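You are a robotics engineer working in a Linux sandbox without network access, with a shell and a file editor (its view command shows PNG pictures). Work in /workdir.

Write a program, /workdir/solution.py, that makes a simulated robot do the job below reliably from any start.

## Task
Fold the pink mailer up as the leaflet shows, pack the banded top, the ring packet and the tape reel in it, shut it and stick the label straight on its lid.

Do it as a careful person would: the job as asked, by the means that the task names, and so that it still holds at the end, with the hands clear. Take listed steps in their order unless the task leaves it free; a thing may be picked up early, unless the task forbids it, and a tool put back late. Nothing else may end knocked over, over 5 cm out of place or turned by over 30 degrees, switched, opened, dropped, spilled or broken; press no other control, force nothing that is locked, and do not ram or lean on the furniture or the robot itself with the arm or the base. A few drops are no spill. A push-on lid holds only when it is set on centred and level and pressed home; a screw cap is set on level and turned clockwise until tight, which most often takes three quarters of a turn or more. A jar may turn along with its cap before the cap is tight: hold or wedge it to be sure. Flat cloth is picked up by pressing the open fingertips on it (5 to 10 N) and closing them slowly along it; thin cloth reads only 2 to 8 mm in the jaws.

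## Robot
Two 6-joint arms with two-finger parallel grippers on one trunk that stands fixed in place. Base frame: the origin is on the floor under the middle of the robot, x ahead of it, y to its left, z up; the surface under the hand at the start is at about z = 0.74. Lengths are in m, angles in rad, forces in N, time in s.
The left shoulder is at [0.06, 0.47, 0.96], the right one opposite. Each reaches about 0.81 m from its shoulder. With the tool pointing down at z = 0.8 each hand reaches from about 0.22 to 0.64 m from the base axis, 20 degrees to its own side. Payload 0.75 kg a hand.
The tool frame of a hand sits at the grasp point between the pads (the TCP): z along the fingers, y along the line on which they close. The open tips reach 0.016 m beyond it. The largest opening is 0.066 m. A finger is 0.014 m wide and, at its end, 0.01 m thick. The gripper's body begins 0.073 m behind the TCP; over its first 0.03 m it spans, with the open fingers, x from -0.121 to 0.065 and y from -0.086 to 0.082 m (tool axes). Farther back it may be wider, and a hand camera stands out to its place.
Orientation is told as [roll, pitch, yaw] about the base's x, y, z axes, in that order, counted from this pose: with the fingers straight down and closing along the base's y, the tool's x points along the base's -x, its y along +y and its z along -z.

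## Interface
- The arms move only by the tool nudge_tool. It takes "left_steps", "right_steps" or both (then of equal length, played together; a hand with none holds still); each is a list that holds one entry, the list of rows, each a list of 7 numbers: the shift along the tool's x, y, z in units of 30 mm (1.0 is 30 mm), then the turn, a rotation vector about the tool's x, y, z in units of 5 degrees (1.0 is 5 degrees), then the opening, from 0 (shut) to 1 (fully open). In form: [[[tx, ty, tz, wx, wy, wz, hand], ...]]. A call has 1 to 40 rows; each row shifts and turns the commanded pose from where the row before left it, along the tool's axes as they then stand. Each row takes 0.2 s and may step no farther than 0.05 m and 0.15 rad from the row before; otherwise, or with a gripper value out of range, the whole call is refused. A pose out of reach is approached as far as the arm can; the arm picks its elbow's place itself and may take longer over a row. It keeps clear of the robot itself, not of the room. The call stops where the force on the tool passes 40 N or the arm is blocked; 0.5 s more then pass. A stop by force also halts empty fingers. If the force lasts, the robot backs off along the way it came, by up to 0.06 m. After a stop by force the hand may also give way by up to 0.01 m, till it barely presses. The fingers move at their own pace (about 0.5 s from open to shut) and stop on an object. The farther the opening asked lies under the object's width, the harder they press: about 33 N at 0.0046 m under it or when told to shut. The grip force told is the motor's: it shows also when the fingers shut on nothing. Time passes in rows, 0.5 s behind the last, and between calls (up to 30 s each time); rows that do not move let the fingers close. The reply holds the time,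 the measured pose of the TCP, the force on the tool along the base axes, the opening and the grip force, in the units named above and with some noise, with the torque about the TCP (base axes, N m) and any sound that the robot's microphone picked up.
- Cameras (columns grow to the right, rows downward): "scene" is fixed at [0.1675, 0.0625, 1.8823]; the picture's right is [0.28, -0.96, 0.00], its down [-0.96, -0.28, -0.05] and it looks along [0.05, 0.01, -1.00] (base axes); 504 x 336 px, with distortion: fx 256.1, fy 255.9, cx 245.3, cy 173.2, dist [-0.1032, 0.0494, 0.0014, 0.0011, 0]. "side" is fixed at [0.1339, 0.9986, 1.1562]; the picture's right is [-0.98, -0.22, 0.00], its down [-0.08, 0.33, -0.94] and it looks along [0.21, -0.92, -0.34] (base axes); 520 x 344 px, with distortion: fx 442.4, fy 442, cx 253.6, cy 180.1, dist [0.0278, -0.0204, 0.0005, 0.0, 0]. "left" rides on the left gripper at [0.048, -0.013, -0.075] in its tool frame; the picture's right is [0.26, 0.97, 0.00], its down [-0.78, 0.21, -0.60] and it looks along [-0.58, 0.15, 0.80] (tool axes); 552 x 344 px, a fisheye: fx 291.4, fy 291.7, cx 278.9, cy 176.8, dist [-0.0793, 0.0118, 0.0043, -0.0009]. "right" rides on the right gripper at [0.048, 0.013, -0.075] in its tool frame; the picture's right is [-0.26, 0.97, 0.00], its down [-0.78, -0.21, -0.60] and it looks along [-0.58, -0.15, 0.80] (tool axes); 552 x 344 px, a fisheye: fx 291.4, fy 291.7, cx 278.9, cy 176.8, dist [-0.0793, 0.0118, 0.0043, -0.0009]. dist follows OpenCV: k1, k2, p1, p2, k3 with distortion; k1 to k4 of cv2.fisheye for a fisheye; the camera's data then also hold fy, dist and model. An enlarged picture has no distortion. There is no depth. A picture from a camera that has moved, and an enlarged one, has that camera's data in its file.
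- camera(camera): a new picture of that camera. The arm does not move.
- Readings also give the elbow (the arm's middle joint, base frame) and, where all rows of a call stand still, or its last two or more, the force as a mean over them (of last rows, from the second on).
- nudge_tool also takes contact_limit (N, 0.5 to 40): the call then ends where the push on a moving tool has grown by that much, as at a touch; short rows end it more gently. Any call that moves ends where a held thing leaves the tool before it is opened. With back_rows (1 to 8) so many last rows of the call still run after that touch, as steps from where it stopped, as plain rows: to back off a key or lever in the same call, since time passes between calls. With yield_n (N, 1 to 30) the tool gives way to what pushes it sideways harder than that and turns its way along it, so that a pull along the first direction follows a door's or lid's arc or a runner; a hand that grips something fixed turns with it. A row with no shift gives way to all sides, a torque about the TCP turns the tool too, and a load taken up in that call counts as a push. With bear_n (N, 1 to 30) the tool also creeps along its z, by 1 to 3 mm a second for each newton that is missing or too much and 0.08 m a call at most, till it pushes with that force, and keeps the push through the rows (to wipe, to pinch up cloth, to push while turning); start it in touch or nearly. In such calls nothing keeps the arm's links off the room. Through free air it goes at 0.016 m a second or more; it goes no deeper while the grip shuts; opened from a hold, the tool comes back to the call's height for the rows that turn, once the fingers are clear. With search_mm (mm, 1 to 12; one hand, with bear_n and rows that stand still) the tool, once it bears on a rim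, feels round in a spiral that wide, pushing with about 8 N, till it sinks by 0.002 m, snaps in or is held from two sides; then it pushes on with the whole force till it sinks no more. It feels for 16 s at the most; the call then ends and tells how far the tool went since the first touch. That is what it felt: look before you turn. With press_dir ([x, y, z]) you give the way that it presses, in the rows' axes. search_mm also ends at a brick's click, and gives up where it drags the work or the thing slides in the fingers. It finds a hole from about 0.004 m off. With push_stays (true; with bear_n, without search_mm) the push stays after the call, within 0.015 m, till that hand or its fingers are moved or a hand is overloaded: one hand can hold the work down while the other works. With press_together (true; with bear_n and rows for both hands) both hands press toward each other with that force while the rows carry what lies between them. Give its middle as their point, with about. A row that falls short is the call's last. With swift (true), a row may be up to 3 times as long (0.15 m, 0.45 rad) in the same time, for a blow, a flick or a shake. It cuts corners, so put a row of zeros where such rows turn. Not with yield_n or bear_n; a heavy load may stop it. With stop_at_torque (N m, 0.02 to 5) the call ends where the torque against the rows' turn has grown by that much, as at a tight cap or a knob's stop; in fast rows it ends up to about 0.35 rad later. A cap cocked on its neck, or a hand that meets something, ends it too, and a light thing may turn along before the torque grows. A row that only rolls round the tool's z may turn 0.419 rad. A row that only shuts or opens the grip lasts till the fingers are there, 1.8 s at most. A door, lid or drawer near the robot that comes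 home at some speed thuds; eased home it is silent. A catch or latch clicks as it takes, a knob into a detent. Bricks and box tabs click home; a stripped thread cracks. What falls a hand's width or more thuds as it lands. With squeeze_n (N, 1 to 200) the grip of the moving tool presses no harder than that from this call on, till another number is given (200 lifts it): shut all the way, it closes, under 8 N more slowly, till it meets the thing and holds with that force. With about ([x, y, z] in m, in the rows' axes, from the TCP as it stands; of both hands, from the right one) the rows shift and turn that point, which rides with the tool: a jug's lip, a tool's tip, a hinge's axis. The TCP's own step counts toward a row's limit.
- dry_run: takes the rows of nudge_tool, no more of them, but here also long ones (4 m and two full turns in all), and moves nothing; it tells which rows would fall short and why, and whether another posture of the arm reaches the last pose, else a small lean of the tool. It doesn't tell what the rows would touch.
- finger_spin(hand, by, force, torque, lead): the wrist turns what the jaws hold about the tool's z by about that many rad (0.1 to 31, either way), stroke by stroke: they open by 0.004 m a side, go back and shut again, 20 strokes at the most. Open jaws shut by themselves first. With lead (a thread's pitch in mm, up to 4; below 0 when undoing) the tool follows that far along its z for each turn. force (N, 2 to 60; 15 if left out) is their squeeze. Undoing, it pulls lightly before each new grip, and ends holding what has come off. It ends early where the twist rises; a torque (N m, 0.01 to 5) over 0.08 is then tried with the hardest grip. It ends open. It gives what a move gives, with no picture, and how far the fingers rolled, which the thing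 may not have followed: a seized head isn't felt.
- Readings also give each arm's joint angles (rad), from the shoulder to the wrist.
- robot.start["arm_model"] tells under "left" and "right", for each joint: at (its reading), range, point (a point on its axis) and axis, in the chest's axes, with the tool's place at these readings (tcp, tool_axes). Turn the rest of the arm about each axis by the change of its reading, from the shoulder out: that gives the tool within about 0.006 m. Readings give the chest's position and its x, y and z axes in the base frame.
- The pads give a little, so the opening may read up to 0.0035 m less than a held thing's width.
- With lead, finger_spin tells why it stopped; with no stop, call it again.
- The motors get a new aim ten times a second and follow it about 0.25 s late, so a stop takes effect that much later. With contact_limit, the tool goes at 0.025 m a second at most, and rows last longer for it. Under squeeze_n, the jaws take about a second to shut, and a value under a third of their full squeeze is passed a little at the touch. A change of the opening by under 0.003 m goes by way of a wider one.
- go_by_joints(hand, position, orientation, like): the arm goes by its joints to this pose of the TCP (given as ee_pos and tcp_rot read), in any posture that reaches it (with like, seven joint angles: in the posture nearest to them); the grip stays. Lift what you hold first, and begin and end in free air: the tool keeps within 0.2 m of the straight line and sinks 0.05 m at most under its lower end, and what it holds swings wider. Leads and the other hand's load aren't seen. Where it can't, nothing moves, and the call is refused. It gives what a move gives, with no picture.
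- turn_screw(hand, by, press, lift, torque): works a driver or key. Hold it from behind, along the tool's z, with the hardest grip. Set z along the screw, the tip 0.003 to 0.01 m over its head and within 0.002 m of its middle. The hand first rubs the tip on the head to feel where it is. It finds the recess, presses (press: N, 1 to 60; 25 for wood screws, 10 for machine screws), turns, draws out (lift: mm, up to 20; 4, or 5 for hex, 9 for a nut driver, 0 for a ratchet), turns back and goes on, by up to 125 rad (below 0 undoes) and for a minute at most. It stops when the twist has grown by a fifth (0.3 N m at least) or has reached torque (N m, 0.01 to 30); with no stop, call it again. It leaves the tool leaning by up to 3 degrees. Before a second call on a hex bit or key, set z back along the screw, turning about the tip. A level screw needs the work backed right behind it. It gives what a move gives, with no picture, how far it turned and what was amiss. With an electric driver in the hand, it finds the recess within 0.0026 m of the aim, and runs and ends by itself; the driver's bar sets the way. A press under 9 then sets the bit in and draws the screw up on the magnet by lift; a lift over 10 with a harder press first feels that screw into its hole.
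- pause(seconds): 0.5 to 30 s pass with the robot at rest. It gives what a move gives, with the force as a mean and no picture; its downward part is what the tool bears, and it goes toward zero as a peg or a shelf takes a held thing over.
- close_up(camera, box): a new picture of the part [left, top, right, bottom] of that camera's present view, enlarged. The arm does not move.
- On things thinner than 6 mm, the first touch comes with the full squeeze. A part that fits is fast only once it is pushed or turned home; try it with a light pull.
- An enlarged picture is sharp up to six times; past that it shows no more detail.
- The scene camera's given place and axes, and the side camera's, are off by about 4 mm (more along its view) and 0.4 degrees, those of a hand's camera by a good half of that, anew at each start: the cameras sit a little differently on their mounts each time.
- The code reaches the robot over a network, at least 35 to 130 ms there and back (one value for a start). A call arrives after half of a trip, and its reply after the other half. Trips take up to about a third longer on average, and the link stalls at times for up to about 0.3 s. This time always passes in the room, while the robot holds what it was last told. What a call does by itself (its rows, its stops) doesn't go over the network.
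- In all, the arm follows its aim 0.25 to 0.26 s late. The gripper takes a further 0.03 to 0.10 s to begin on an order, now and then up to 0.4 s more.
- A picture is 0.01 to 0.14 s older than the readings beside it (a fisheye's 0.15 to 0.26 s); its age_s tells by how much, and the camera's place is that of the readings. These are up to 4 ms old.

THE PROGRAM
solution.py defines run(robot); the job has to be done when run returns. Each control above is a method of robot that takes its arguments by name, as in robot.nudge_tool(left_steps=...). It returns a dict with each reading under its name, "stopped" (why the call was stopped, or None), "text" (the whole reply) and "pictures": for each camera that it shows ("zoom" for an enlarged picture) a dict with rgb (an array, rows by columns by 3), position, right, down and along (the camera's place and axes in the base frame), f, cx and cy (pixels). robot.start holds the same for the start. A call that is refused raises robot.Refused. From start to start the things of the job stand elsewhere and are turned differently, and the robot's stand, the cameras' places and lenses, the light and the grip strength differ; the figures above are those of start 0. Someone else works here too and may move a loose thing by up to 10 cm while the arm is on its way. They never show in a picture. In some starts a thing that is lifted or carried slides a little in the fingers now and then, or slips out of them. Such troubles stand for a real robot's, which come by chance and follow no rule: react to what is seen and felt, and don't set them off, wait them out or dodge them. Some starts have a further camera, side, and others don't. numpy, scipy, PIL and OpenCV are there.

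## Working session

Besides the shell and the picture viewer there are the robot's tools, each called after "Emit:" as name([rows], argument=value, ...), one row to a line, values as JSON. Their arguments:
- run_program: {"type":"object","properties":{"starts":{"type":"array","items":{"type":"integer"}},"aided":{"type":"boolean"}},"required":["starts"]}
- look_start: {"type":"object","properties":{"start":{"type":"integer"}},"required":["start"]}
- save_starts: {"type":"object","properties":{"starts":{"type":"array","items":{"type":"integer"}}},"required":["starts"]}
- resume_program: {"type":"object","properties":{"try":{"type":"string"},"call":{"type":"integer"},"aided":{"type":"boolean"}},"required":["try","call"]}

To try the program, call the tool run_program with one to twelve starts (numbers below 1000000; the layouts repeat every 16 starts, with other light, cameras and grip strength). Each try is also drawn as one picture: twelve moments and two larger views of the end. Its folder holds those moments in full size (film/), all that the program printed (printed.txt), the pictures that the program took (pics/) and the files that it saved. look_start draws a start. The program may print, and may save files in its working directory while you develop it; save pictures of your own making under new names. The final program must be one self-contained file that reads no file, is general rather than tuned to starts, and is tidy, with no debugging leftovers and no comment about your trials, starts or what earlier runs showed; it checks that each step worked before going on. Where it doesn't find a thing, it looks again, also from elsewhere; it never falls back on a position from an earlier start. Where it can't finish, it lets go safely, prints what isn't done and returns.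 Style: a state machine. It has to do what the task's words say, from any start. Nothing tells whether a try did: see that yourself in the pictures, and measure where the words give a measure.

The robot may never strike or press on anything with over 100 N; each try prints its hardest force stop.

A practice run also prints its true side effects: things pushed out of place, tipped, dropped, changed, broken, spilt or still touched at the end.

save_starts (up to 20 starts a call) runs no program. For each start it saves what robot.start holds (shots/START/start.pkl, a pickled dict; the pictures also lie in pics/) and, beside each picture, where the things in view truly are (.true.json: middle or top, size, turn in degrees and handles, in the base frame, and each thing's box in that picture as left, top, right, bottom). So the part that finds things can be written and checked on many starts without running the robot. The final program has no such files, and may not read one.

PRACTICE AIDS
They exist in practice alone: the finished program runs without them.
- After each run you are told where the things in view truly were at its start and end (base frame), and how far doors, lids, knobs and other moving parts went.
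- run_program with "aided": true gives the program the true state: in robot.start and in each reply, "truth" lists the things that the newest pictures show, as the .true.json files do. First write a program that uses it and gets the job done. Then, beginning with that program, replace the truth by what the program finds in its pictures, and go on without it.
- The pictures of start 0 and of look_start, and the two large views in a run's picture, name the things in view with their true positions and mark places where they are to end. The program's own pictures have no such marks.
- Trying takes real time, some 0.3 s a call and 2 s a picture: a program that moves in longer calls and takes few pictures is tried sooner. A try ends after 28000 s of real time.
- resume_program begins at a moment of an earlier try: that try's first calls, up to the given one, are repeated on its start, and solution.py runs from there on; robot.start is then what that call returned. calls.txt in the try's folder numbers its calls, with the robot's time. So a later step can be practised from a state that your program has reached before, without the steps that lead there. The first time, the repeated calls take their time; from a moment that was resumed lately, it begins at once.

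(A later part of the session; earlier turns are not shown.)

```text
truly, at the start (base frame, m): pink mailer middle [0.327, -0.014, 0.741], turned -125.0 degrees; banded top middle [0.421, 0.354, 0.757], turned -90.0 degrees; pink mailer inside top [0.33, -0.016, 0.743], turned -125.0 degrees; ring packet middle [0.439, 0.49, 0.748], turned -4.0 degrees; tape reel middle [0.275, 0.341, 0.757], turned -94.0 degrees; label middle [0.324, -0.325, 0.815], turned -90.0 degrees; pink mailer front wall middle [0.257, 0.035, 0.741], turned to -0.0 degrees (shut 90.0, open 0.0); small green board middle [0.352, 0.36, 0.744], turned -94.0 degrees; pink mailer right front ear middle [0.2, -0.048, 0.741], turned to -0.0 degrees (shut 90.0, open 0.0); pink mailer left front ear middle [0.317, 0.118, 0.741], turned to -0.0 degrees (shut 90.0, open 0.0); pink mailer right outer wall middle [0.258, -0.112, 0.741], turned to -0.0 degrees (shut 90.0, open 0.0); pink mailer left outer wall middle [0.396, 0.084, 0.741], turned to -0.0 degrees (shut 90.0, open 0.0); pink mailer back wall middle [0.397, -0.063, 0.741], turned to -0.0 degrees (shut 90.0, open 0.0); pink mailer right wall top middle [0.235, -0.144, 0.741], turned to 0.0 degrees (shut 90.0, open 0.0); pink mailer right back ear middle [0.337, -0.145, 0.741], turned to 0.0 degrees (shut 90.0, open 0.0); pink mailer left back ear middle [0.454, 0.021, 0.741], turned to 0.0 degrees (shut 90.0, open 0.0)
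truly, at the end (base frame, m): pink mailer middle [0.345, 0.048, 0.741], turned -93.0 degrees; banded top middle [0.356, 0.047, 0.751], turned -93.0 degrees; ring packet middle [0.353, 0.045, 0.768], turned 177.0 degrees; tape reel middle [0.351, 0.049, 0.784], turned -126.0 degrees; label middle [0.357, 0.024, 0.813], turned -92.0 degrees; label feeder middle [0.365, -0.325, 0.777], turned -90.0 degrees; small green board middle [0.352, 0.36, 0.744], turned -94.0 degrees; pink mailer left wall top middle [0.349, 0.128, 0.815], turned to 85.5 degrees (shut 90.0, open 0.0); pink mailer left front ear middle [0.316, 0.129, 0.779], turned to 89.3 degrees (shut 90.0, open 0.0); pink mailer left outer wall middle [0.349, 0.131, 0.778], turned to 89.5 degrees (shut 90.0, open 0.0); pink mailer left inner wall middle [0.349, 0.124, 0.779], turned to 93.9 degrees (shut 90.0, open 0.0); pink mailer left lid wing middle [0.363, 0.119, 0.785], turned to 89.9 degrees (shut 90.0, open 0.0); pink mailer left back ear middle [0.381, 0.126, 0.779], turned to 89.3 degrees (shut 90.0, open 0.0); skirt on a hanger middle [0.548, -0.725, 1.092], turned -178.0 degrees; pink mailer lid middle [0.357, 0.047, 0.812], turned to 100.5 degrees (shut 90.0, open 0.0)
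truly, parts that move: pink mailer front wall turns from 90 (shut) to 0 (open) degrees: -0 at the start, -0 to 138.6 on the way, 81.6 at the end; pink mailer right front ear turns from 90 (shut) to 0 (open) degrees: -0 at the start, -5.1 to 144.7 on the way, 89.3 at the end; pink mailer left front ear turns from 90 (shut) to 0 (open) degrees: -0 at the start, -5.1 to 146.9 on the way, 89.3 at the end; pink mailer right outer wall turns from 90 (shut) to 0 (open) degrees: -0 at the start, -0.8 to 90.2 on the way, 89.6 at the end; pink mailer left outer wall turns from 90 (shut) to 0 (open) degrees: -0 at the start, -1.6 to 90.8 on the way, 89.5 at the end; pink mailer back wall turns from 90 (shut) to 0 (open) degrees: -0 at the start, -1.4 to 86.2 on the way, 82.3 at the end; pink mailer right wall top turns from 90 (shut) to 0 (open) degrees: 0 at the start, 0 to 83.6 on the way, 83.6 at the end; pink mailer right back ear turns from 90 (shut) to 0 (open) degrees: 0 at the start, -13.1 to 153.6 on the way, 89.4 at the end

start 20: the program ran to its end; ended at 386 s after 188 calls; force stops 0; side effects: order box right side is still touched; picture: runs/090_start20/film.png
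truly, at the start (base frame, m): pink mailer middle [0.295, -0.067, 0.741], turned -112.0 degrees; banded top middle [0.434, 0.316, 0.757], turned -83.0 degrees; pink mailer inside top [0.298, -0.068, 0.743], turned -112.0 degrees; ring packet middle [0.358, 0.332, 0.757], turned -95.0 degrees; tape reel middle [0.291, 0.283, 0.757], turned -87.0 degrees; label middle [0.328, -0.437, 0.815], turned -89.0 degrees; pink mailer front wall middle [0.216, -0.035, 0.741], turned to -0.0 degrees (shut 90.0, open 0.0); pink mailer right outer wall middle [0.249, -0.178, 0.741], turned to -0.0 degrees (shut 90.0, open 0.0); pink mailer right front ear middle [0.178, -0.129, 0.741], turned to -0.0 degrees (shut 90.0, open 0.0); pink mailer back wall middle [0.374, -0.099, 0.741], turned to -0.0 degrees (shut 90.0, open 0.0); pink mailer left inner wall middle [0.37, 0.117, 0.741], turned to 0.0 degrees (shut 90.0, open 0.0); pink mailer right back ear middle [0.334, -0.193, 0.741], turned to 0.0 degrees (shut 90.0, open 0.0); pink mailer left wall top middle [0.355, 0.081, 0.741], turned to 0.0 degrees (shut 90.0, open 0.0); pink mailer right wall top middle [0.234, -0.215, 0.741], turned to 0.0 degrees (shut 90.0, open 0.0); pink mailer left front ear middle [0.255, 0.059, 0.741], turned to -0.0 degrees (shut 90.0, open 0.0); pink mailer left outer wall middle [0.34, 0.044, 0.741], turned to -0.0 degrees (shut 90.0, open 0.0)
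truly, at the end (base frame, m): pink mailer middle [0.41, -0.084, 0.742], turned -88.0 degrees; banded top middle [0.434, 0.316, 0.757], turned -83.0 degrees; pink mailer inside top [0.414, -0.084, 0.743], turned -88.0 degrees; ring packet middle [0.358, 0.332, 0.757], turned -95.0 degrees; tape reel middle [0.291, 0.283, 0.757], turned -87.0 degrees; label middle [0.328, -0.437, 0.815], turned -89.0 degrees; pink mailer right wall top middle [0.414, -0.243, 0.741], turned to 1.2 degrees (shut 90.0, open 0.0); pink mailer right outer wall middle [0.413, -0.204, 0.741], turned to -0.1 degrees (shut 90.0, open 0.0); pink mailer right inner wall middle [0.415, -0.282, 0.742], turned to -0.1 degrees (shut 90.0, open 0.0); pink mailer right front ear middle [0.373, -0.168, 0.781], turned to 81.4 degrees (shut 90.0, open 0.0); pink mailer right back ear middle [0.452, -0.167, 0.781], turned to 77.5 degrees (shut 90.0, open 0.0); pink mailer right lid wing middle [0.5, -0.18, 0.854], turned to -0.5 degrees (shut 90.0, open 0.0); pink mailer left lid wing middle [0.494, 0.017, 0.855], turned to 0.8 degrees (shut 90.0, open 0.0); pink mailer front wall middle [0.35, -0.085, 0.776], turned to 72.4 degrees (shut 90.0, open 0.0); pink mailer back wall middle [0.47, -0.082, 0.776], turned to 71.0 degrees (shut 90.0, open 0.0); pink mailer lid middle [0.497, -0.081, 0.856], turned to 0.6 degrees (shut 90.0, open 0.0)
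truly, parts that move: pink mailer front wall turns from 90 (shut) to 0 (open) degrees: -0 at the start, -0 to 140.3 on the way, 72.4 at the end; pink mailer right outer wall turns from 90 (shut) to 0 (open) degrees: -0 at the start, -0.4 to 2.4 on the way, -0.1 at the end; pink mailer right front ear turns from 90 (shut) to 0 (open) degrees: -0 at the start, -7.6 to 147.1 on the way, 81.4 at the end; pink mailer back wall turns from 90 (shut) to 0 (open) degrees: -0 at the start, -0.7 to 84.8 on the way, 71 at the end; pink mailer left inner wall turns from 90 (shut) to 0 (open) degrees: 0 at the start, 0 to 21.9 on the way, 8.2 at the end; pink mailer right back ear turns from 90 (shut) to 0 (open) degrees: 0 at the start, -15.8 to 141.3 on the way, 77.5 at the end; pink mailer left wall top turns from 90 (shut) to 0 (open) degrees: 0 at the start, 0 to 30.1 on the way, 12.2 at the end; pink mailer right wall top turns from 90 (shut) to 0 (open) degrees: 0 at the start, 0 to 1.2 on the way, 1.2 at the end

start 22: the program ran to its end; ended at 807 s after 411 calls; force stops 0; side effects: order label is still touched; picture: runs/090_start22/film.png
truly, at the start (base frame, m): pink mailer middle [0.382, -0.034, 0.741], turned -126.0 degrees; banded top middle [0.478, 0.328, 0.757], turned -102.0 degrees; pink mailer inside top [0.386, -0.036, 0.743], turned -126.0 degrees; ring packet middle [0.412, 0.368, 0.757], turned -114.0 degrees; tape reel middle [0.332, 0.345, 0.757], turned -106.0 degrees; label middle [0.324, -0.375, 0.815], turned -90.0 degrees; small green board middle [0.411, 0.348, 0.744], turned -106.0 degrees; pink mailer right front ear middle [0.255, -0.066, 0.741], turned to -0.0 degrees (shut 90.0, open 0.0); pink mailer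 right outer wall middle [0.312, -0.131, 0.741], turned to -0.0 degrees (shut 90.0, open 0.0); pink mailer front wall middle [0.313, 0.016, 0.741], turned to -0.0 degrees (shut 90.0, open 0.0); pink mailer left front ear middle [0.374, 0.098, 0.741], turned to -0.0 degrees (shut 90.0, open 0.0); pink mailer right wall top middle [0.288, -0.163, 0.741], turned to 0.0 degrees (shut 90.0, open 0.0); pink mailer left inner wall middle [0.499, 0.127, 0.741], turned to 0.0 degrees (shut 90.0, open 0.0); pink mailer right inner wall middle [0.265, -0.194, 0.741], turned to 0.0 degrees (shut 90.0, open 0.0); pink mailer left wall top middle [0.476, 0.095, 0.741], turned to 0.0 degrees (shut 90.0, open 0.0); pink mailer right back ear middle [0.39, -0.165, 0.741], turned to 0.0 degrees (shut 90.0, open 0.0)
truly, at the end (base frame, m): pink mailer middle [0.352, 0.064, 0.741], turned -83.0 degrees; banded top middle [0.364, 0.066, 0.751], turned -82.0 degrees; pink mailer inside top [0.356, 0.065, 0.743], turned -83.0 degrees; ring packet middle [0.362, 0.063, 0.768], turned -174.0 degrees; tape reel middle [0.383, 0.065, 0.784], turned -146.0 degrees; label middle [0.386, -0.032, 0.848], turned 96.0 degrees; pink mailer right wall top middle [0.362, -0.016, 0.814], turned to 93.6 degrees (shut 90.0, open 0.0); pink mailer right lid wing middle [0.382, -0.003, 0.829], turned to 93.0 degrees (shut 90.0, open 0.0); pink mailer right outer wall middle [0.363, -0.019, 0.778], turned to 89.4 degrees (shut 90.0, open 0.0); pink mailer right inner wall middle [0.362, -0.012, 0.779], turned to 85.9 degrees (shut 90.0, open 0.0); pink mailer right back ear middle [0.401, -0.01, 0.781], turned to 89.2 degrees (shut 90.0, open 0.0); pink mailer right front ear middle [0.314, -0.021, 0.783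], turned to 89.1 degrees (shut 90.0, open 0.0); pink mailer tuck flap middle [0.33, 0.061, 0.882], turned to 52.6 degrees (shut 90.0, open 0.0); pink mailer lid middle [0.393, 0.069, 0.847], turned to 58.2 degrees (shut 90.0, open 0.0); pink mailer back wall middle [0.412, 0.072, 0.776], turned to 71.9 degrees (shut 90.0, open 0.0); pink mailer front wall middle [0.285, 0.056, 0.773], turned to 59.3 degrees (shut 90.0, open 0.0)
truly, parts that move: pink mailer right front ear turns from 90 (shut) to 0 (open) degrees: -0 at the start, -8.4 to 149.6 on the way, 89.1 at the end; pink mailer right outer wall turns from 90 (shut) to 0 (open) degrees: -0 at the start, -1.1 to 92.1 on the way, 89.4 at the end; pink mailer front wall turns from 90 (shut) to 0 (open) degrees: -0 at the start, -0 to 140.7 on the way, 59.3 at the end; pink mailer left front ear turns from 90 (shut) to 0 (open) degrees: -0 at the start, -8.4 to 105.1 on the way, 89.1 at the end; pink mailer right wall top turns from 90 (shut) to 0 (open) degrees: 0 at the start, 0 to 101.5 on the way, 93.6 at the end; pink mailer left inner wall turns from 90 (shut) to 0 (open) degrees: 0 at the start, -0.8 to 110.1 on the way, 84.9 at the end; pink mailer right inner wall turns from 90 (shut) to 0 (open) degrees: 0 at the start, -0.9 to 110.6 on the way, 85.9 at the end; pink mailer left wall top turns from 90 (shut) to 0 (open) degrees: 0 at the start, 0 to 102.6 on the way, 94.5 at the end

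start 23: the program ran to its end; ended at 165 s after 103 calls; force stops 0; side effects: order box is still touched; picture: runs/090_start23/film.png
truly, at the start (base frame, m): pink mailer middle [0.33, -0.059, 0.741], turned -112.0 degrees; banded top middle [0.418, 0.318, 0.757], turned -94.0 degrees; pink mailer inside top [0.333, -0.061, 0.743], turned -112.0 degrees; ring packet middle [0.347, 0.348, 0.757], turned -106.0 degrees; tape reel middle [0.271, 0.314, 0.757], turned -98.0 degrees; label middle [0.274, -0.375, 0.815], turned -90.0 degrees; pink mailer right outer wall middle [0.285, -0.171, 0.741], turned to -0.0 degrees (shut 90.0, open 0.0); pink mailer right back ear middle [0.37, -0.185, 0.741], turned to 0.0 degrees (shut 90.0, open 0.0); pink mailer back wall middle [0.409, -0.091, 0.741], turned to -0.0 degrees (shut 90.0, open 0.0); pink mailer left inner wall middle [0.403, 0.126, 0.741], turned to 0.0 degrees (shut 90.0, open 0.0); pink mailer right wall top middle [0.271, -0.208, 0.741], turned to 0.0 degrees (shut 90.0, open 0.0); small green board middle [0.349, 0.328, 0.744], turned -98.0 degrees; pink mailer right front ear middle [0.214, -0.123, 0.741], turned to -0.0 degrees (shut 90.0, open 0.0); pink mailer front wall middle [0.25, -0.028, 0.741], turned to -0.0 degrees (shut 90.0, open 0.0); pink mailer left wall top middle [0.388, 0.089, 0.741], turned to 0.0 degrees (shut 90.0, open 0.0); pink mailer right lid wing middle [0.449, -0.213, 0.741], turned to 0.0 degrees (shut 90.0, open 0.0)
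truly, at the end (base frame, m): pink mailer middle [0.302, -0.033, 0.741], turned -90.0 degrees; banded top middle [0.418, 0.318, 0.757], turned -94.0 degrees; pink mailer inside top [0.306, -0.033, 0.743], turned -90.0 degrees; ring packet middle [0.347, 0.348, 0.757], turned -106.0 degrees; tape reel middle [0.271, 0.314, 0.757], turned -98.0 degrees; label middle [0.274, -0.375, 0.815], turned -90.0 degrees; pink mailer front wall middle [0.217, -0.033, 0.742], turned to 0.3 degrees (shut 90.0, open 0.0); pink mailer back wall middle [0.387, -0.033, 0.741], turned to -0.0 degrees (shut 90.0, open 0.0); pink mailer right outer wall middle [0.302, -0.153, 0.742], turned to 0.1 degrees (shut 90.0, open 0.0); pink mailer right front ear middle [0.218, -0.135, 0.742], turned to 0.1 degrees (shut 90.0, open 0.0); pink mailer left front ear middle [0.217, 0.068, 0.742], turned to 0.0 degrees (shut 90.0, open 0.0); pink mailer left outer wall middle [0.301, 0.087, 0.741], turned to 0.0 degrees (shut 90.0, open 0.0); pink mailer right back ear middle [0.386, -0.134, 0.742], turned to 0.1 degrees (shut 90.0, open 0.0); pink mailer left back ear middle [0.385, 0.069, 0.742], turned to 0.0 degrees (shut 90.0, open 0.0); pink mailer right wall top middle [0.302, -0.193, 0.742], turned to 0.1 degrees (shut 90.0, open 0.0); pink mailer left wall top middle [0.301, 0.127, 0.742], turned to 1.1 degrees (shut 90.0, open 0.0)
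truly, parts that move: pink mailer right outer wall turns from 90 (shut) to 0 (open) degrees: -0 at the start, -0 to 0.1 on the way, 0.1 at the end; pink mailer right back ear turns from 90 (shut) to 0 (open) degrees: 0 at the start, 0 to 0.1 on the way, 0.1 at the end; pink mailer back wall turns from 90 (shut) to 0 (open) degrees: -0 at the start, -0 to -0 on the way, -0 at the end; pink mailer left inner wall turns from 90 (shut) to 0 (open) degrees: 0 at the start, 0 to 6 on the way, 2 at the end; pink mailer right wall top turns from 90 (shut) to 0 (open) degrees: 0 at the start, 0 to 0.1 on the way, 0.1 at the end; pink mailer right front ear turns from 90 (shut) to 0 (open) degrees: -0 at the start, -0 to 0.1 on the way, 0.1 at the end; pink mailer front wall turns from 90 (shut) to 0 (open) degrees: -0 at the start, -0 to 0.3 on the way, 0.3 at the end; pink mailer left wall top turns from 90 (shut) to 0 (open) degrees: 0 at the start, 0 to 5.4 on the way, 1.1 at the end

start 24: the program ran to its end; ended at 551 s after 281 calls; force stops 0; side effects: order box left roll is still touched; picture: runs/090_start24/film.png
truly, at the start (base frame, m): pink mailer middle [0.299, 0.013, 0.741], turned -63.0 degrees; banded top middle [0.469, 0.357, 0.757], turned -84.0 degrees; pink mailer inside top [0.302, 0.015, 0.743], turned -63.0 degrees; ring packet middle [0.395, 0.529, 0.748], turned 124.0 degrees; tape reel middle [0.325, 0.326, 0.757], turned -88.0 degrees; label middle [0.326, -0.347, 0.815], turned -88.0 degrees; small green board middle [0.399, 0.354, 0.744], turned -88.0 degrees; pink mailer front wall middle [0.223, -0.026, 0.741], turned to -0.0 degrees (shut 90.0, open 0.0); pink mailer right outer wall middle [0.354, -0.094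, 0.741], turned to -0.0 degrees (shut 90.0, open 0.0); pink mailer right front ear middle [0.27, -0.116, 0.741], turned to -0.0 degrees (shut 90.0, open 0.0); pink mailer back wall middle [0.375, 0.052, 0.741], turned to -0.0 degrees (shut 90.0, open 0.0); pink mailer right back ear middle [0.42, -0.039, 0.741], turned to 0.0 degrees (shut 90.0, open 0.0); pink mailer left front ear middle [0.178, 0.065, 0.741], turned to -0.0 degrees (shut 90.0, open 0.0); pink mailer left outer wall middle [0.244, 0.12, 0.741], turned to -0.0 degrees (shut 90.0, open 0.0); pink mailer right wall top middle [0.372, -0.129, 0.741], turned to 0.0 degrees (shut 90.0, open 0.0); pink mailer left back ear middle [0.327, 0.142, 0.741], turned to 0.0 degrees (shut 90.0, open 0.0)
truly, at the end (base frame, m): pink mailer middle [0.358, 0.035, 0.741], turned -91.0 degrees; banded top middle [0.469, 0.357, 0.757], turned -84.0 degrees; pink mailer inside top [0.362, 0.035, 0.743], turned -91.0 degrees; ring packet middle [0.395, 0.529, 0.748], turned 124.0 degrees; tape reel middle [0.325, 0.326, 0.757], turned -88.0 degrees; label middle [0.326, -0.347, 0.815], turned -88.0 degrees; pink mailer left wall top middle [0.359, 0.115, 0.814], turned to 90.1 degrees (shut 90.0, open 0.0); pink mailer left front ear middle [0.328, 0.115, 0.779], turned to 91.3 degrees (shut 90.0, open 0.0); pink mailer left outer wall middle [0.359, 0.118, 0.778], turned to 90.5 degrees (shut 90.0, open 0.0); pink mailer left inner wall middle [0.359, 0.111, 0.779], turned to 89.3 degrees (shut 90.0, open 0.0); pink mailer left back ear middle [0.391, 0.114, 0.779], turned to 91.3 degrees (shut 90.0, open 0.0); pink mailer left lid wing middle [0.42, 0.133, 0.86], turned to 1.3 degrees (shut 90.0, open 0.0); pink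 mailer front wall middle [0.305, 0.036, 0.777], turned to 83.6 degrees (shut 90.0, open 0.0); pink mailer lid middle [0.42, 0.035, 0.861], turned to 0.8 degrees (shut 90.0, open 0.0); pink mailer back wall middle [0.411, 0.035, 0.778], turned to 83.7 degrees (shut 90.0, open 0.0); pink mailer tuck flap middle [0.427, 0.035, 0.941], turned to -0.0 degrees (shut 90.0, open 0.0)
truly, parts that move: pink mailer front wall turns from 90 (shut) to 0 (open) degrees: -0 at the start, -0 to 140.4 on the way, 83.6 at the end; pink mailer right outer wall turns from 90 (shut) to 0 (open) degrees: -0 at the start, -0.7 to 4.2 on the way, 0 at the end; pink mailer right front ear turns from 90 (shut) to 0 (open) degrees: -0 at the start, -7.8 to 144.5 on the way, 79 at the end; pink mailer back wall turns from 90 (shut) to 0 (open) degrees: -0 at the start, -0.6 to 85 on the way, 83.7 at the end; pink mailer right back ear turns from 90 (shut) to 0 (open) degrees: 0 at the start, -14.1 to 147.7 on the way, 81.2 at the end; pink mailer left front ear turns from 90 (shut) to 0 (open) degrees: -0 at the start, -7.8 to 149.7 on the way, 91.3 at the end; pink mailer left outer wall turns from 90 (shut) to 0 (open) degrees: -0 at the start, -1.9 to 90.5 on the way, 90.5 at the end; pink mailer right wall top turns from 90 (shut) to 0 (open) degrees: 0 at the start, 0 to 6.8 on the way, 0.8 at the end

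start 25: the program ran to its end; ended at 233 s after 145 calls; force stops 1, the hardest at 43 N; side effects: order label feed is still touched; order box left side is still touched; picture: runs/090_start25/film.png
truly, at the start (base frame, m): pink mailer middle [0.355, 0.087, 0.741], turned -82.0 degrees; banded top middle [0.426, 0.525, 0.754], turned 14.0 degrees; pink mailer inside top [0.359, 0.087, 0.743], turned -82.0 degrees; ring packet middle [0.505, 0.423, 0.757], turned -113.0 degrees; tape reel middle [0.426, 0.397, 0.757], turned -105.0 degrees; label middle [0.374, -0.325, 0.815], turned -90.0 degrees; pink mailer right front ear middle [0.285, -0.026, 0.741], turned to -0.0 degrees (shut 90.0, open 0.0); pink mailer front wall middle [0.27, 0.075, 0.741], turned to -0.0 degrees (shut 90.0, open 0.0); pink mailer right outer wall middle [0.371, -0.032, 0.741], turned to -0.0 degrees (shut 90.0, open 0.0); pink mailer right wall top middle [0.377, -0.072, 0.741], turned to 0.0 degrees (shut 90.0, open 0.0); pink mailer right inner wall middle [0.382, -0.11, 0.741], turned to 0.0 degrees (shut 90.0, open 0.0); pink mailer right back ear middle [0.452, -0.003, 0.741], turned to 0.0 degrees (shut 90.0, open 0.0); pink mailer left front ear middle [0.258, 0.176, 0.741], turned to -0.0 degrees (shut 90.0, open 0.0); pink mailer left inner wall middle [0.327, 0.283, 0.741], turned to 0.0 degrees (shut 90.0, open 0.0); pink mailer back wall middle [0.439, 0.098, 0.741], turned to -0.0 degrees (shut 90.0, open 0.0); pink mailer left wall top middle [0.333, 0.245, 0.741], turned to 0.0 degrees (shut 90.0, open 0.0)
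truly, at the end (base frame, m): pink mailer middle [0.305, 0.02, 0.742], turned -90.0 degrees; banded top middle [0.426, 0.525, 0.754], turned 14.0 degrees; pink mailer inside top [0.309, 0.02, 0.743], turned -90.0 degrees; ring packet middle [0.505, 0.423, 0.757], turned -113.0 degrees; tape reel middle [0.426, 0.397, 0.757], turned -105.0 degrees; label middle [0.374, -0.325, 0.815], turned -90.0 degrees; pink mailer left wall top middle [0.306, 0.18, 0.742], turned to 11.0 degrees (shut 90.0, open 0.0); pink mailer left outer wall middle [0.305, 0.14, 0.741], turned to -0.0 degrees (shut 90.0, open 0.0); pink mailer left back ear middle [0.389, 0.121, 0.742], turned to 0.8 degrees (shut 90.0, open 0.0); pink mailer left inner wall middle [0.306, 0.217, 0.755], turned to 9.5 degrees (shut 90.0, open 0.0); pink mailer right lid wing middle [0.472, -0.079, 0.742], turned to 1.1 degrees (shut 90.0, open 0.0); pink mailer right back ear middle [0.388, -0.082, 0.742], turned to 0.2 degrees (shut 90.0, open 0.0); pink mailer left lid wing middle [0.473, 0.118, 0.742], turned to 0.3 degrees (shut 90.0, open 0.0); pink mailer left front ear middle [0.221, 0.122, 0.742], turned to 0.1 degrees (shut 90.0, open 0.0); pink mailer back wall middle [0.39, 0.02, 0.742], turned to 0.0 degrees (shut 90.0, open 0.0); pink mailer lid middle [0.474, 0.019, 0.742], turned to -0.1 degrees (shut 90.0, open 0.0)
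truly, parts that move: pink mailer right front ear turns from 90 (shut) to 0 (open) degrees: -0 at the start, -0 to 1.2 on the way, 1.2 at the end; pink mailer front wall turns from 90 (shut) to 0 (open) degrees: -0 at the start, -0 to 0.3 on the way, 0.3 at the end; pink mailer right outer wall turns from 90 (shut) to 0 (open) degrees: -0 at the start, -0 to 3.6 on the way, 0 at the end; pink mailer right wall top turns from 90 (shut) to 0 (open) degrees: 0 at the start, 0 to 0.2 on the way, 0.2 at the end; pink mailer right inner wall turns from 90 (shut) to 0 (open) degrees: 0 at the start, 0 to 0 on the way, -0 at the end; pink mailer right back ear turns from 90 (shut) to 0 (open) degrees: 0 at the start, -0.1 to 0.2 on the way, 0.2 at the end; pink mailer left front ear turns from 90 (shut) to 0 (open) degrees: -0 at the start, -0 to 0.1 on the way, 0.1 at the end; pink mailer left inner wall turns from 90 (shut) to 0 (open) degrees: 0 at the start, -0.1 to 23.5 on the way, 9.5 at the end

start 26: the program ran to its end; ended at 160 s after 98 calls; force stops 0; side effects: order box is still touched; picture: runs/090_start26/film.png
truly, at the start (base frame, m): pink mailer middle [0.326, 0.057, 0.741], turned -69.0 degrees; banded top middle [0.422, 0.396, 0.757], turned -81.0 degrees; pink mailer inside top [0.33, 0.059, 0.743], turned -69.0 degrees; ring packet middle [0.268, 0.511, 0.748], turned -83.0 degrees; tape reel middle [0.279, 0.359, 0.757], turned -85.0 degrees; label middle [0.275, -0.325, 0.815], turned -90.0 degrees; pink mailer front wall middle [0.247, 0.027, 0.741], turned to -0.0 degrees (shut 90.0, open 0.0); pink mailer right front ear middle [0.284, -0.068, 0.741], turned to -0.0 degrees (shut 90.0, open 0.0); pink mailer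 right outer wall middle [0.369, -0.055, 0.741], turned to -0.0 degrees (shut 90.0, open 0.0); pink mailer left front ear middle [0.211, 0.122, 0.741], turned to -0.0 degrees (shut 90.0, open 0.0); pink mailer back wall middle [0.406, 0.088, 0.741], turned to -0.0 degrees (shut 90.0, open 0.0); pink mailer right wall top middle [0.384, -0.092, 0.741], turned to 0.0 degrees (shut 90.0, open 0.0); pink mailer right back ear middle [0.441, -0.007, 0.741], turned to 0.0 degrees (shut 90.0, open 0.0); pink mailer left outer wall middle [0.283, 0.169, 0.741], turned to -0.0 degrees (shut 90.0, open 0.0); pink mailer right inner wall middle [0.398, -0.128, 0.741], turned to 0.0 degrees (shut 90.0, open 0.0); pink mailer left back ear middle [0.368, 0.182, 0.741], turned to 0.0 degrees (shut 90.0, open 0.0)
truly, at the end (base frame, m): pink mailer middle [0.306, 0.022, 0.741], turned -90.0 degrees; banded top middle [0.422, 0.396, 0.757], turned -81.0 degrees; pink mailer inside top [0.31, 0.022, 0.743], turned -90.0 degrees; ring packet middle [0.268, 0.511, 0.748], turned -83.0 degrees; tape reel middle [0.279, 0.359, 0.757], turned -85.0 degrees; label middle [0.275, -0.325, 0.815], turned -90.0 degrees; pink mailer front wall middle [0.221, 0.022, 0.742], turned to 0.1 degrees (shut 90.0, open 0.0); pink mailer back wall middle [0.392, 0.022, 0.741], turned to -0.0 degrees (shut 90.0, open 0.0); pink mailer right outer wall middle [0.306, -0.098, 0.741], turned to 0.0 degrees (shut 90.0, open 0.0); pink mailer right front ear middle [0.222, -0.08, 0.742], turned to 0.0 degrees (shut 90.0, open 0.0); pink mailer left front ear middle [0.222, 0.123, 0.742], turned to 0.0 degrees (shut 90.0, open 0.0); pink mailer left outer wall middle [0.305, 0.142, 0.741], turned to 0.0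 degrees (shut 90.0, open 0.0); pink mailer right back ear middle [0.39, -0.079, 0.742], turned to 0.0 degrees (shut 90.0, open 0.0); pink mailer right wall top middle [0.307, -0.138, 0.742], turned to 0.0 degrees (shut 90.0, open 0.0); pink mailer left back ear middle [0.389, 0.124, 0.742], turned to 0.1 degrees (shut 90.0, open 0.0); pink mailer left wall top middle [0.305, 0.182, 0.742], turned to 1.5 degrees (shut 90.0, open 0.0)
truly, parts that move: pink mailer front wall turns from 90 (shut) to 0 (open) degrees: -0 at the start, -0 to 0.1 on the way, 0.1 at the end; pink mailer right front ear turns from 90 (shut) to 0 (open) degrees: -0 at the start, -0 to -0 on the way, 0 at the end; pink mailer right outer wall turns from 90 (shut) to 0 (open) degrees: -0 at the start, -0 to -0 on the way, 0 at the end; pink mailer left front ear turns from 90 (shut) to 0 (open) degrees: -0 at the start, -0 to -0 on the way, 0 at the end; pink mailer back wall turns from 90 (shut) to 0 (open) degrees: -0 at the start, -0 to -0 on the way, -0 at the end; pink mailer right wall top turns from 90 (shut) to 0 (open) degrees: 0 at the start, 0 to 0.1 on the way, 0 at the end; pink mailer right back ear turns from 90 (shut) to 0 (open) degrees: 0 at the start, 0 to 0 on the way, 0 at the end; pink mailer left outer wall turns from 90 (shut) to 0 (open) degrees: -0 at the start, -0 to 2 on the way, 0 at the end

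start 27: the program ran to its end; ended at 271 s after 151 calls; force stops 1, the hardest at 40 N; side effects: order box front is still touched; order box left side is still touched; picture: runs/090_start27/film.png
truly, at the start (base frame, m): pink mailer middle [0.348, -0.078, 0.741], turned -119.0 degrees; banded top middle [0.537, 0.413, 0.754], turned -3.0 degrees; pink mailer inside top [0.352, -0.08, 0.743], turned -119.0 degrees; ring packet middle [0.422, 0.336, 0.757], turned -95.0 degrees; tape reel middle [0.354, 0.288, 0.757], turned -87.0 degrees; label middle [0.325, -0.364, 0.815], turned -91.0 degrees; pink mailer right outer wall middle [0.29, -0.183, 0.741], turned to -0.0 degrees (shut 90.0, open 0.0); pink mailer back wall middle [0.423, -0.12, 0.741], turned to -0.0 degrees (shut 90.0, open 0.0); pink mailer front wall middle [0.274, -0.037, 0.741], turned to -0.0 degrees (shut 90.0, open 0.0); pink mailer right back ear middle [0.372, -0.208, 0.741], turned to 0.0 degrees (shut 90.0, open 0.0); pink mailer right front ear middle [0.225, -0.126, 0.741], turned to -0.0 degrees (shut 90.0, open 0.0); pink mailer right wall top middle [0.271, -0.218, 0.741], turned to 0.0 degrees (shut 90.0, open 0.0); pink mailer right inner wall middle [0.252, -0.252, 0.741], turned to 0.0 degrees (shut 90.0, open 0.0); pink mailer left outer wall middle [0.406, 0.027, 0.741], turned to -0.0 degrees (shut 90.0, open 0.0); pink mailer left back ear middle [0.471, -0.03, 0.741], turned to 0.0 degrees (shut 90.0, open 0.0); pink mailer left front ear middle [0.324, 0.051, 0.741], turned to -0.0 degrees (shut 90.0, open 0.0)
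truly, at the end (base frame, m): pink mailer middle [0.404, -0.044, 0.742], turned -90.0 degrees; banded top middle [0.537, 0.413, 0.754], turned -3.0 degrees; pink mailer inside top [0.408, -0.044, 0.743], turned -90.0 degrees; ring packet middle [0.422, 0.336, 0.757], turned -95.0 degrees; tape reel middle [0.354, 0.288, 0.757], turned -87.0 degrees; label middle [0.325, -0.364, 0.815], turned -91.0 degrees; pink mailer left wall top middle [0.404, 0.116, 0.742], turned to 10.8 degrees (shut 90.0, open 0.0); pink mailer front wall middle [0.319, -0.044, 0.746], turned to 7.4 degrees (shut 90.0, open 0.0); pink mailer left outer wall middle [0.404, 0.076, 0.741], turned to -0.1 degrees (shut 90.0, open 0.0); pink mailer left inner wall middle [0.403, 0.153, 0.755], turned to 9.7 degrees (shut 90.0, open 0.0); pink mailer left back ear middle [0.465, 0.058, 0.774], turned to -5.0 degrees (shut 90.0, open 0.0); pink mailer right front ear middle [0.321, -0.146, 0.746], turned to 1.1 degrees (shut 90.0, open 0.0); pink mailer left front ear middle [0.32, 0.057, 0.746], turned to 1.2 degrees (shut 90.0, open 0.0); pink mailer left lid wing middle [0.486, 0.055, 0.856], turned to 0.9 degrees (shut 90.0, open 0.0); pink mailer right outer wall middle [0.405, -0.164, 0.742], turned to 0.0 degrees (shut 90.0, open 0.0); pink mailer back wall middle [0.464, -0.044, 0.777], turned to 73.4 degrees (shut 90.0, open 0.0)
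truly, parts that move: pink mailer right outer wall turns from 90 (shut) to 0 (open) degrees: -0 at the start, -0.3 to 0.6 on the way, 0 at the end; pink mailer back wall turns from 90 (shut) to 0 (open) degrees: -0 at the start, -0.6 to 78.3 on the way, 73.4 at the end; pink mailer front wall turns from 90 (shut) to 0 (open) degrees: -0 at the start, -0 to 52.1 on the way, 7.4 at the end; pink mailer right back ear turns from 90 (shut) to 0 (open) degrees: 0 at the start, -16 to 0.1 on the way, -5 at the end; pink mailer right front ear turns from 90 (shut) to 0 (open) degrees: -0 at the start, -0 to 1.8 on the way, 1.1 at the end; pink mailer right wall top turns from 90 (shut) to 0 (open) degrees: 0 at the start, 0 to 0.5 on the way, 0.3 at the end; pink mailer right inner wall turns from 90 (shut) to 0 (open) degrees: 0 at the start, -0.1 to 0 on the way, -0 at the end; pink mailer left outer wall turns from 90 (shut) to 0 (open) degrees: -0 at the start, -0.2 to 10.2 on the way, -0.1 at the end

start 30: the program ran to its end; ended at 542 s after 276 calls; force stops 0; side effects: order box left roll is still touched; picture: runs/090_start30/film.png
truly, at the start (base frame, m): pink mailer middle [0.318, 0.046, 0.741], turned -69.0 degrees; banded top middle [0.425, 0.42, 0.757], turned -86.0 degrees; pink mailer inside top [0.322, 0.048, 0.743], turned -69.0 degrees; ring packet middle [0.468, 0.588, 0.748], turned 168.0 degrees; tape reel middle [0.261, 0.298, 0.75], turned -71.0 degrees; label middle [0.324, -0.275, 0.815], turned -90.0 degrees; small green board middle [0.355, 0.42, 0.744], turned -90.0 degrees; pink mailer front wall middle [0.239, 0.016, 0.741], turned to -0.0 degrees (shut 90.0, open 0.0); pink mailer right front ear middle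 [0.275, -0.078, 0.741], turned to -0.0 degrees (shut 90.0, open 0.0); pink mailer right outer wall middle [0.36, -0.066, 0.741], turned to -0.0 degrees (shut 90.0, open 0.0); pink mailer left lid wing middle [0.441, 0.198, 0.741], turned to 0.0 degrees (shut 90.0, open 0.0); pink mailer left inner wall middle [0.249, 0.232, 0.741], turned to 0.0 degrees (shut 90.0, open 0.0); pink mailer right wall top middle [0.374, -0.104, 0.741], turned to 0.0 degrees (shut 90.0, open 0.0); pink mailer back wall middle [0.399, 0.076, 0.741], turned to -0.0 degrees (shut 90.0, open 0.0); pink mailer left front ear middle [0.204, 0.112, 0.741], turned to -0.0 degrees (shut 90.0, open 0.0); pink mailer right back ear middle [0.433, -0.019, 0.741], turned to 0.0 degrees (shut 90.0, open 0.0)
truly, at the end (base frame, m): pink mailer middle [0.361, 0.105, 0.741], turned -90.0 degrees; banded top middle [0.425, 0.42, 0.757], turned -86.0 degrees; pink mailer inside top [0.365, 0.105, 0.743], turned -90.0 degrees; ring packet middle [0.468, 0.588, 0.748], turned 168.0 degrees; tape reel middle [0.291, 0.395, 0.757], turned -71.0 degrees; label middle [0.324, -0.275, 0.815], turned -90.0 degrees; pink mailer left wall top middle [0.361, 0.184, 0.815], turned to 78.6 degrees (shut 90.0, open 0.0); pink mailer left front ear middle [0.328, 0.185, 0.779], turned to 91.1 degrees (shut 90.0, open 0.0); pink mailer left inner wall middle [0.361, 0.181, 0.78], turned to 100.7 degrees (shut 90.0, open 0.0); pink mailer left outer wall middle [0.361, 0.188, 0.778], turned to 90.4 degrees (shut 90.0, open 0.0); pink mailer left back ear middle [0.393, 0.185, 0.779], turned to 90.6 degrees (shut 90.0, open 0.0); pink mailer left lid wing middle [0.422, 0.204, 0.86], turned to 1.3 degrees (shut 90.0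, open 0.0); pink mailer front wall middle [0.307, 0.105, 0.777], turned to 80.8 degrees (shut 90.0, open 0.0); pink mailer lid middle [0.423, 0.105, 0.861], turned to 0.9 degrees (shut 90.0, open 0.0); pink mailer back wall middle [0.414, 0.105, 0.778], turned to 83.8 degrees (shut 90.0, open 0.0); pink mailer tuck flap middle [0.43, 0.105, 0.941], turned to 0.0 degrees (shut 90.0, open 0.0)
truly, parts that move: pink mailer front wall turns from 90 (shut) to 0 (open) degrees: -0 at the start, -0 to 140.2 on the way, 80.8 at the end; pink mailer right front ear turns from 90 (shut) to 0 (open) degrees: -0 at the start, -7.3 to 144.5 on the way, 79.1 at the end; pink mailer right outer wall turns from 90 (shut) to 0 (open) degrees: -0 at the start, -1.9 to 4.8 on the way, -0 at the end; pink mailer left lid wing turns from 90 (shut) to 0 (open) degrees: 0 at the start, 0 to 3.7 on the way, 1.3 at the end; pink mailer left inner wall turns from 90 (shut) to 0 (open) degrees: 0 at the start, 0 to 110.1 on the way, 100.7 at the end; pink mailer right wall top turns from 90 (shut) to 0 (open) degrees: 0 at the start, 0 to 12.5 on the way, 5.7 at the end; pink mailer back wall turns from 90 (shut) to 0 (open) degrees: -0 at the start, -0.6 to 85.7 on the way, 83.8 at the end; pink mailer left front ear turns from 90 (shut) to 0 (open) degrees: -0 at the start, -7.3 to 147.5 on the way, 91.1 at the end
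```

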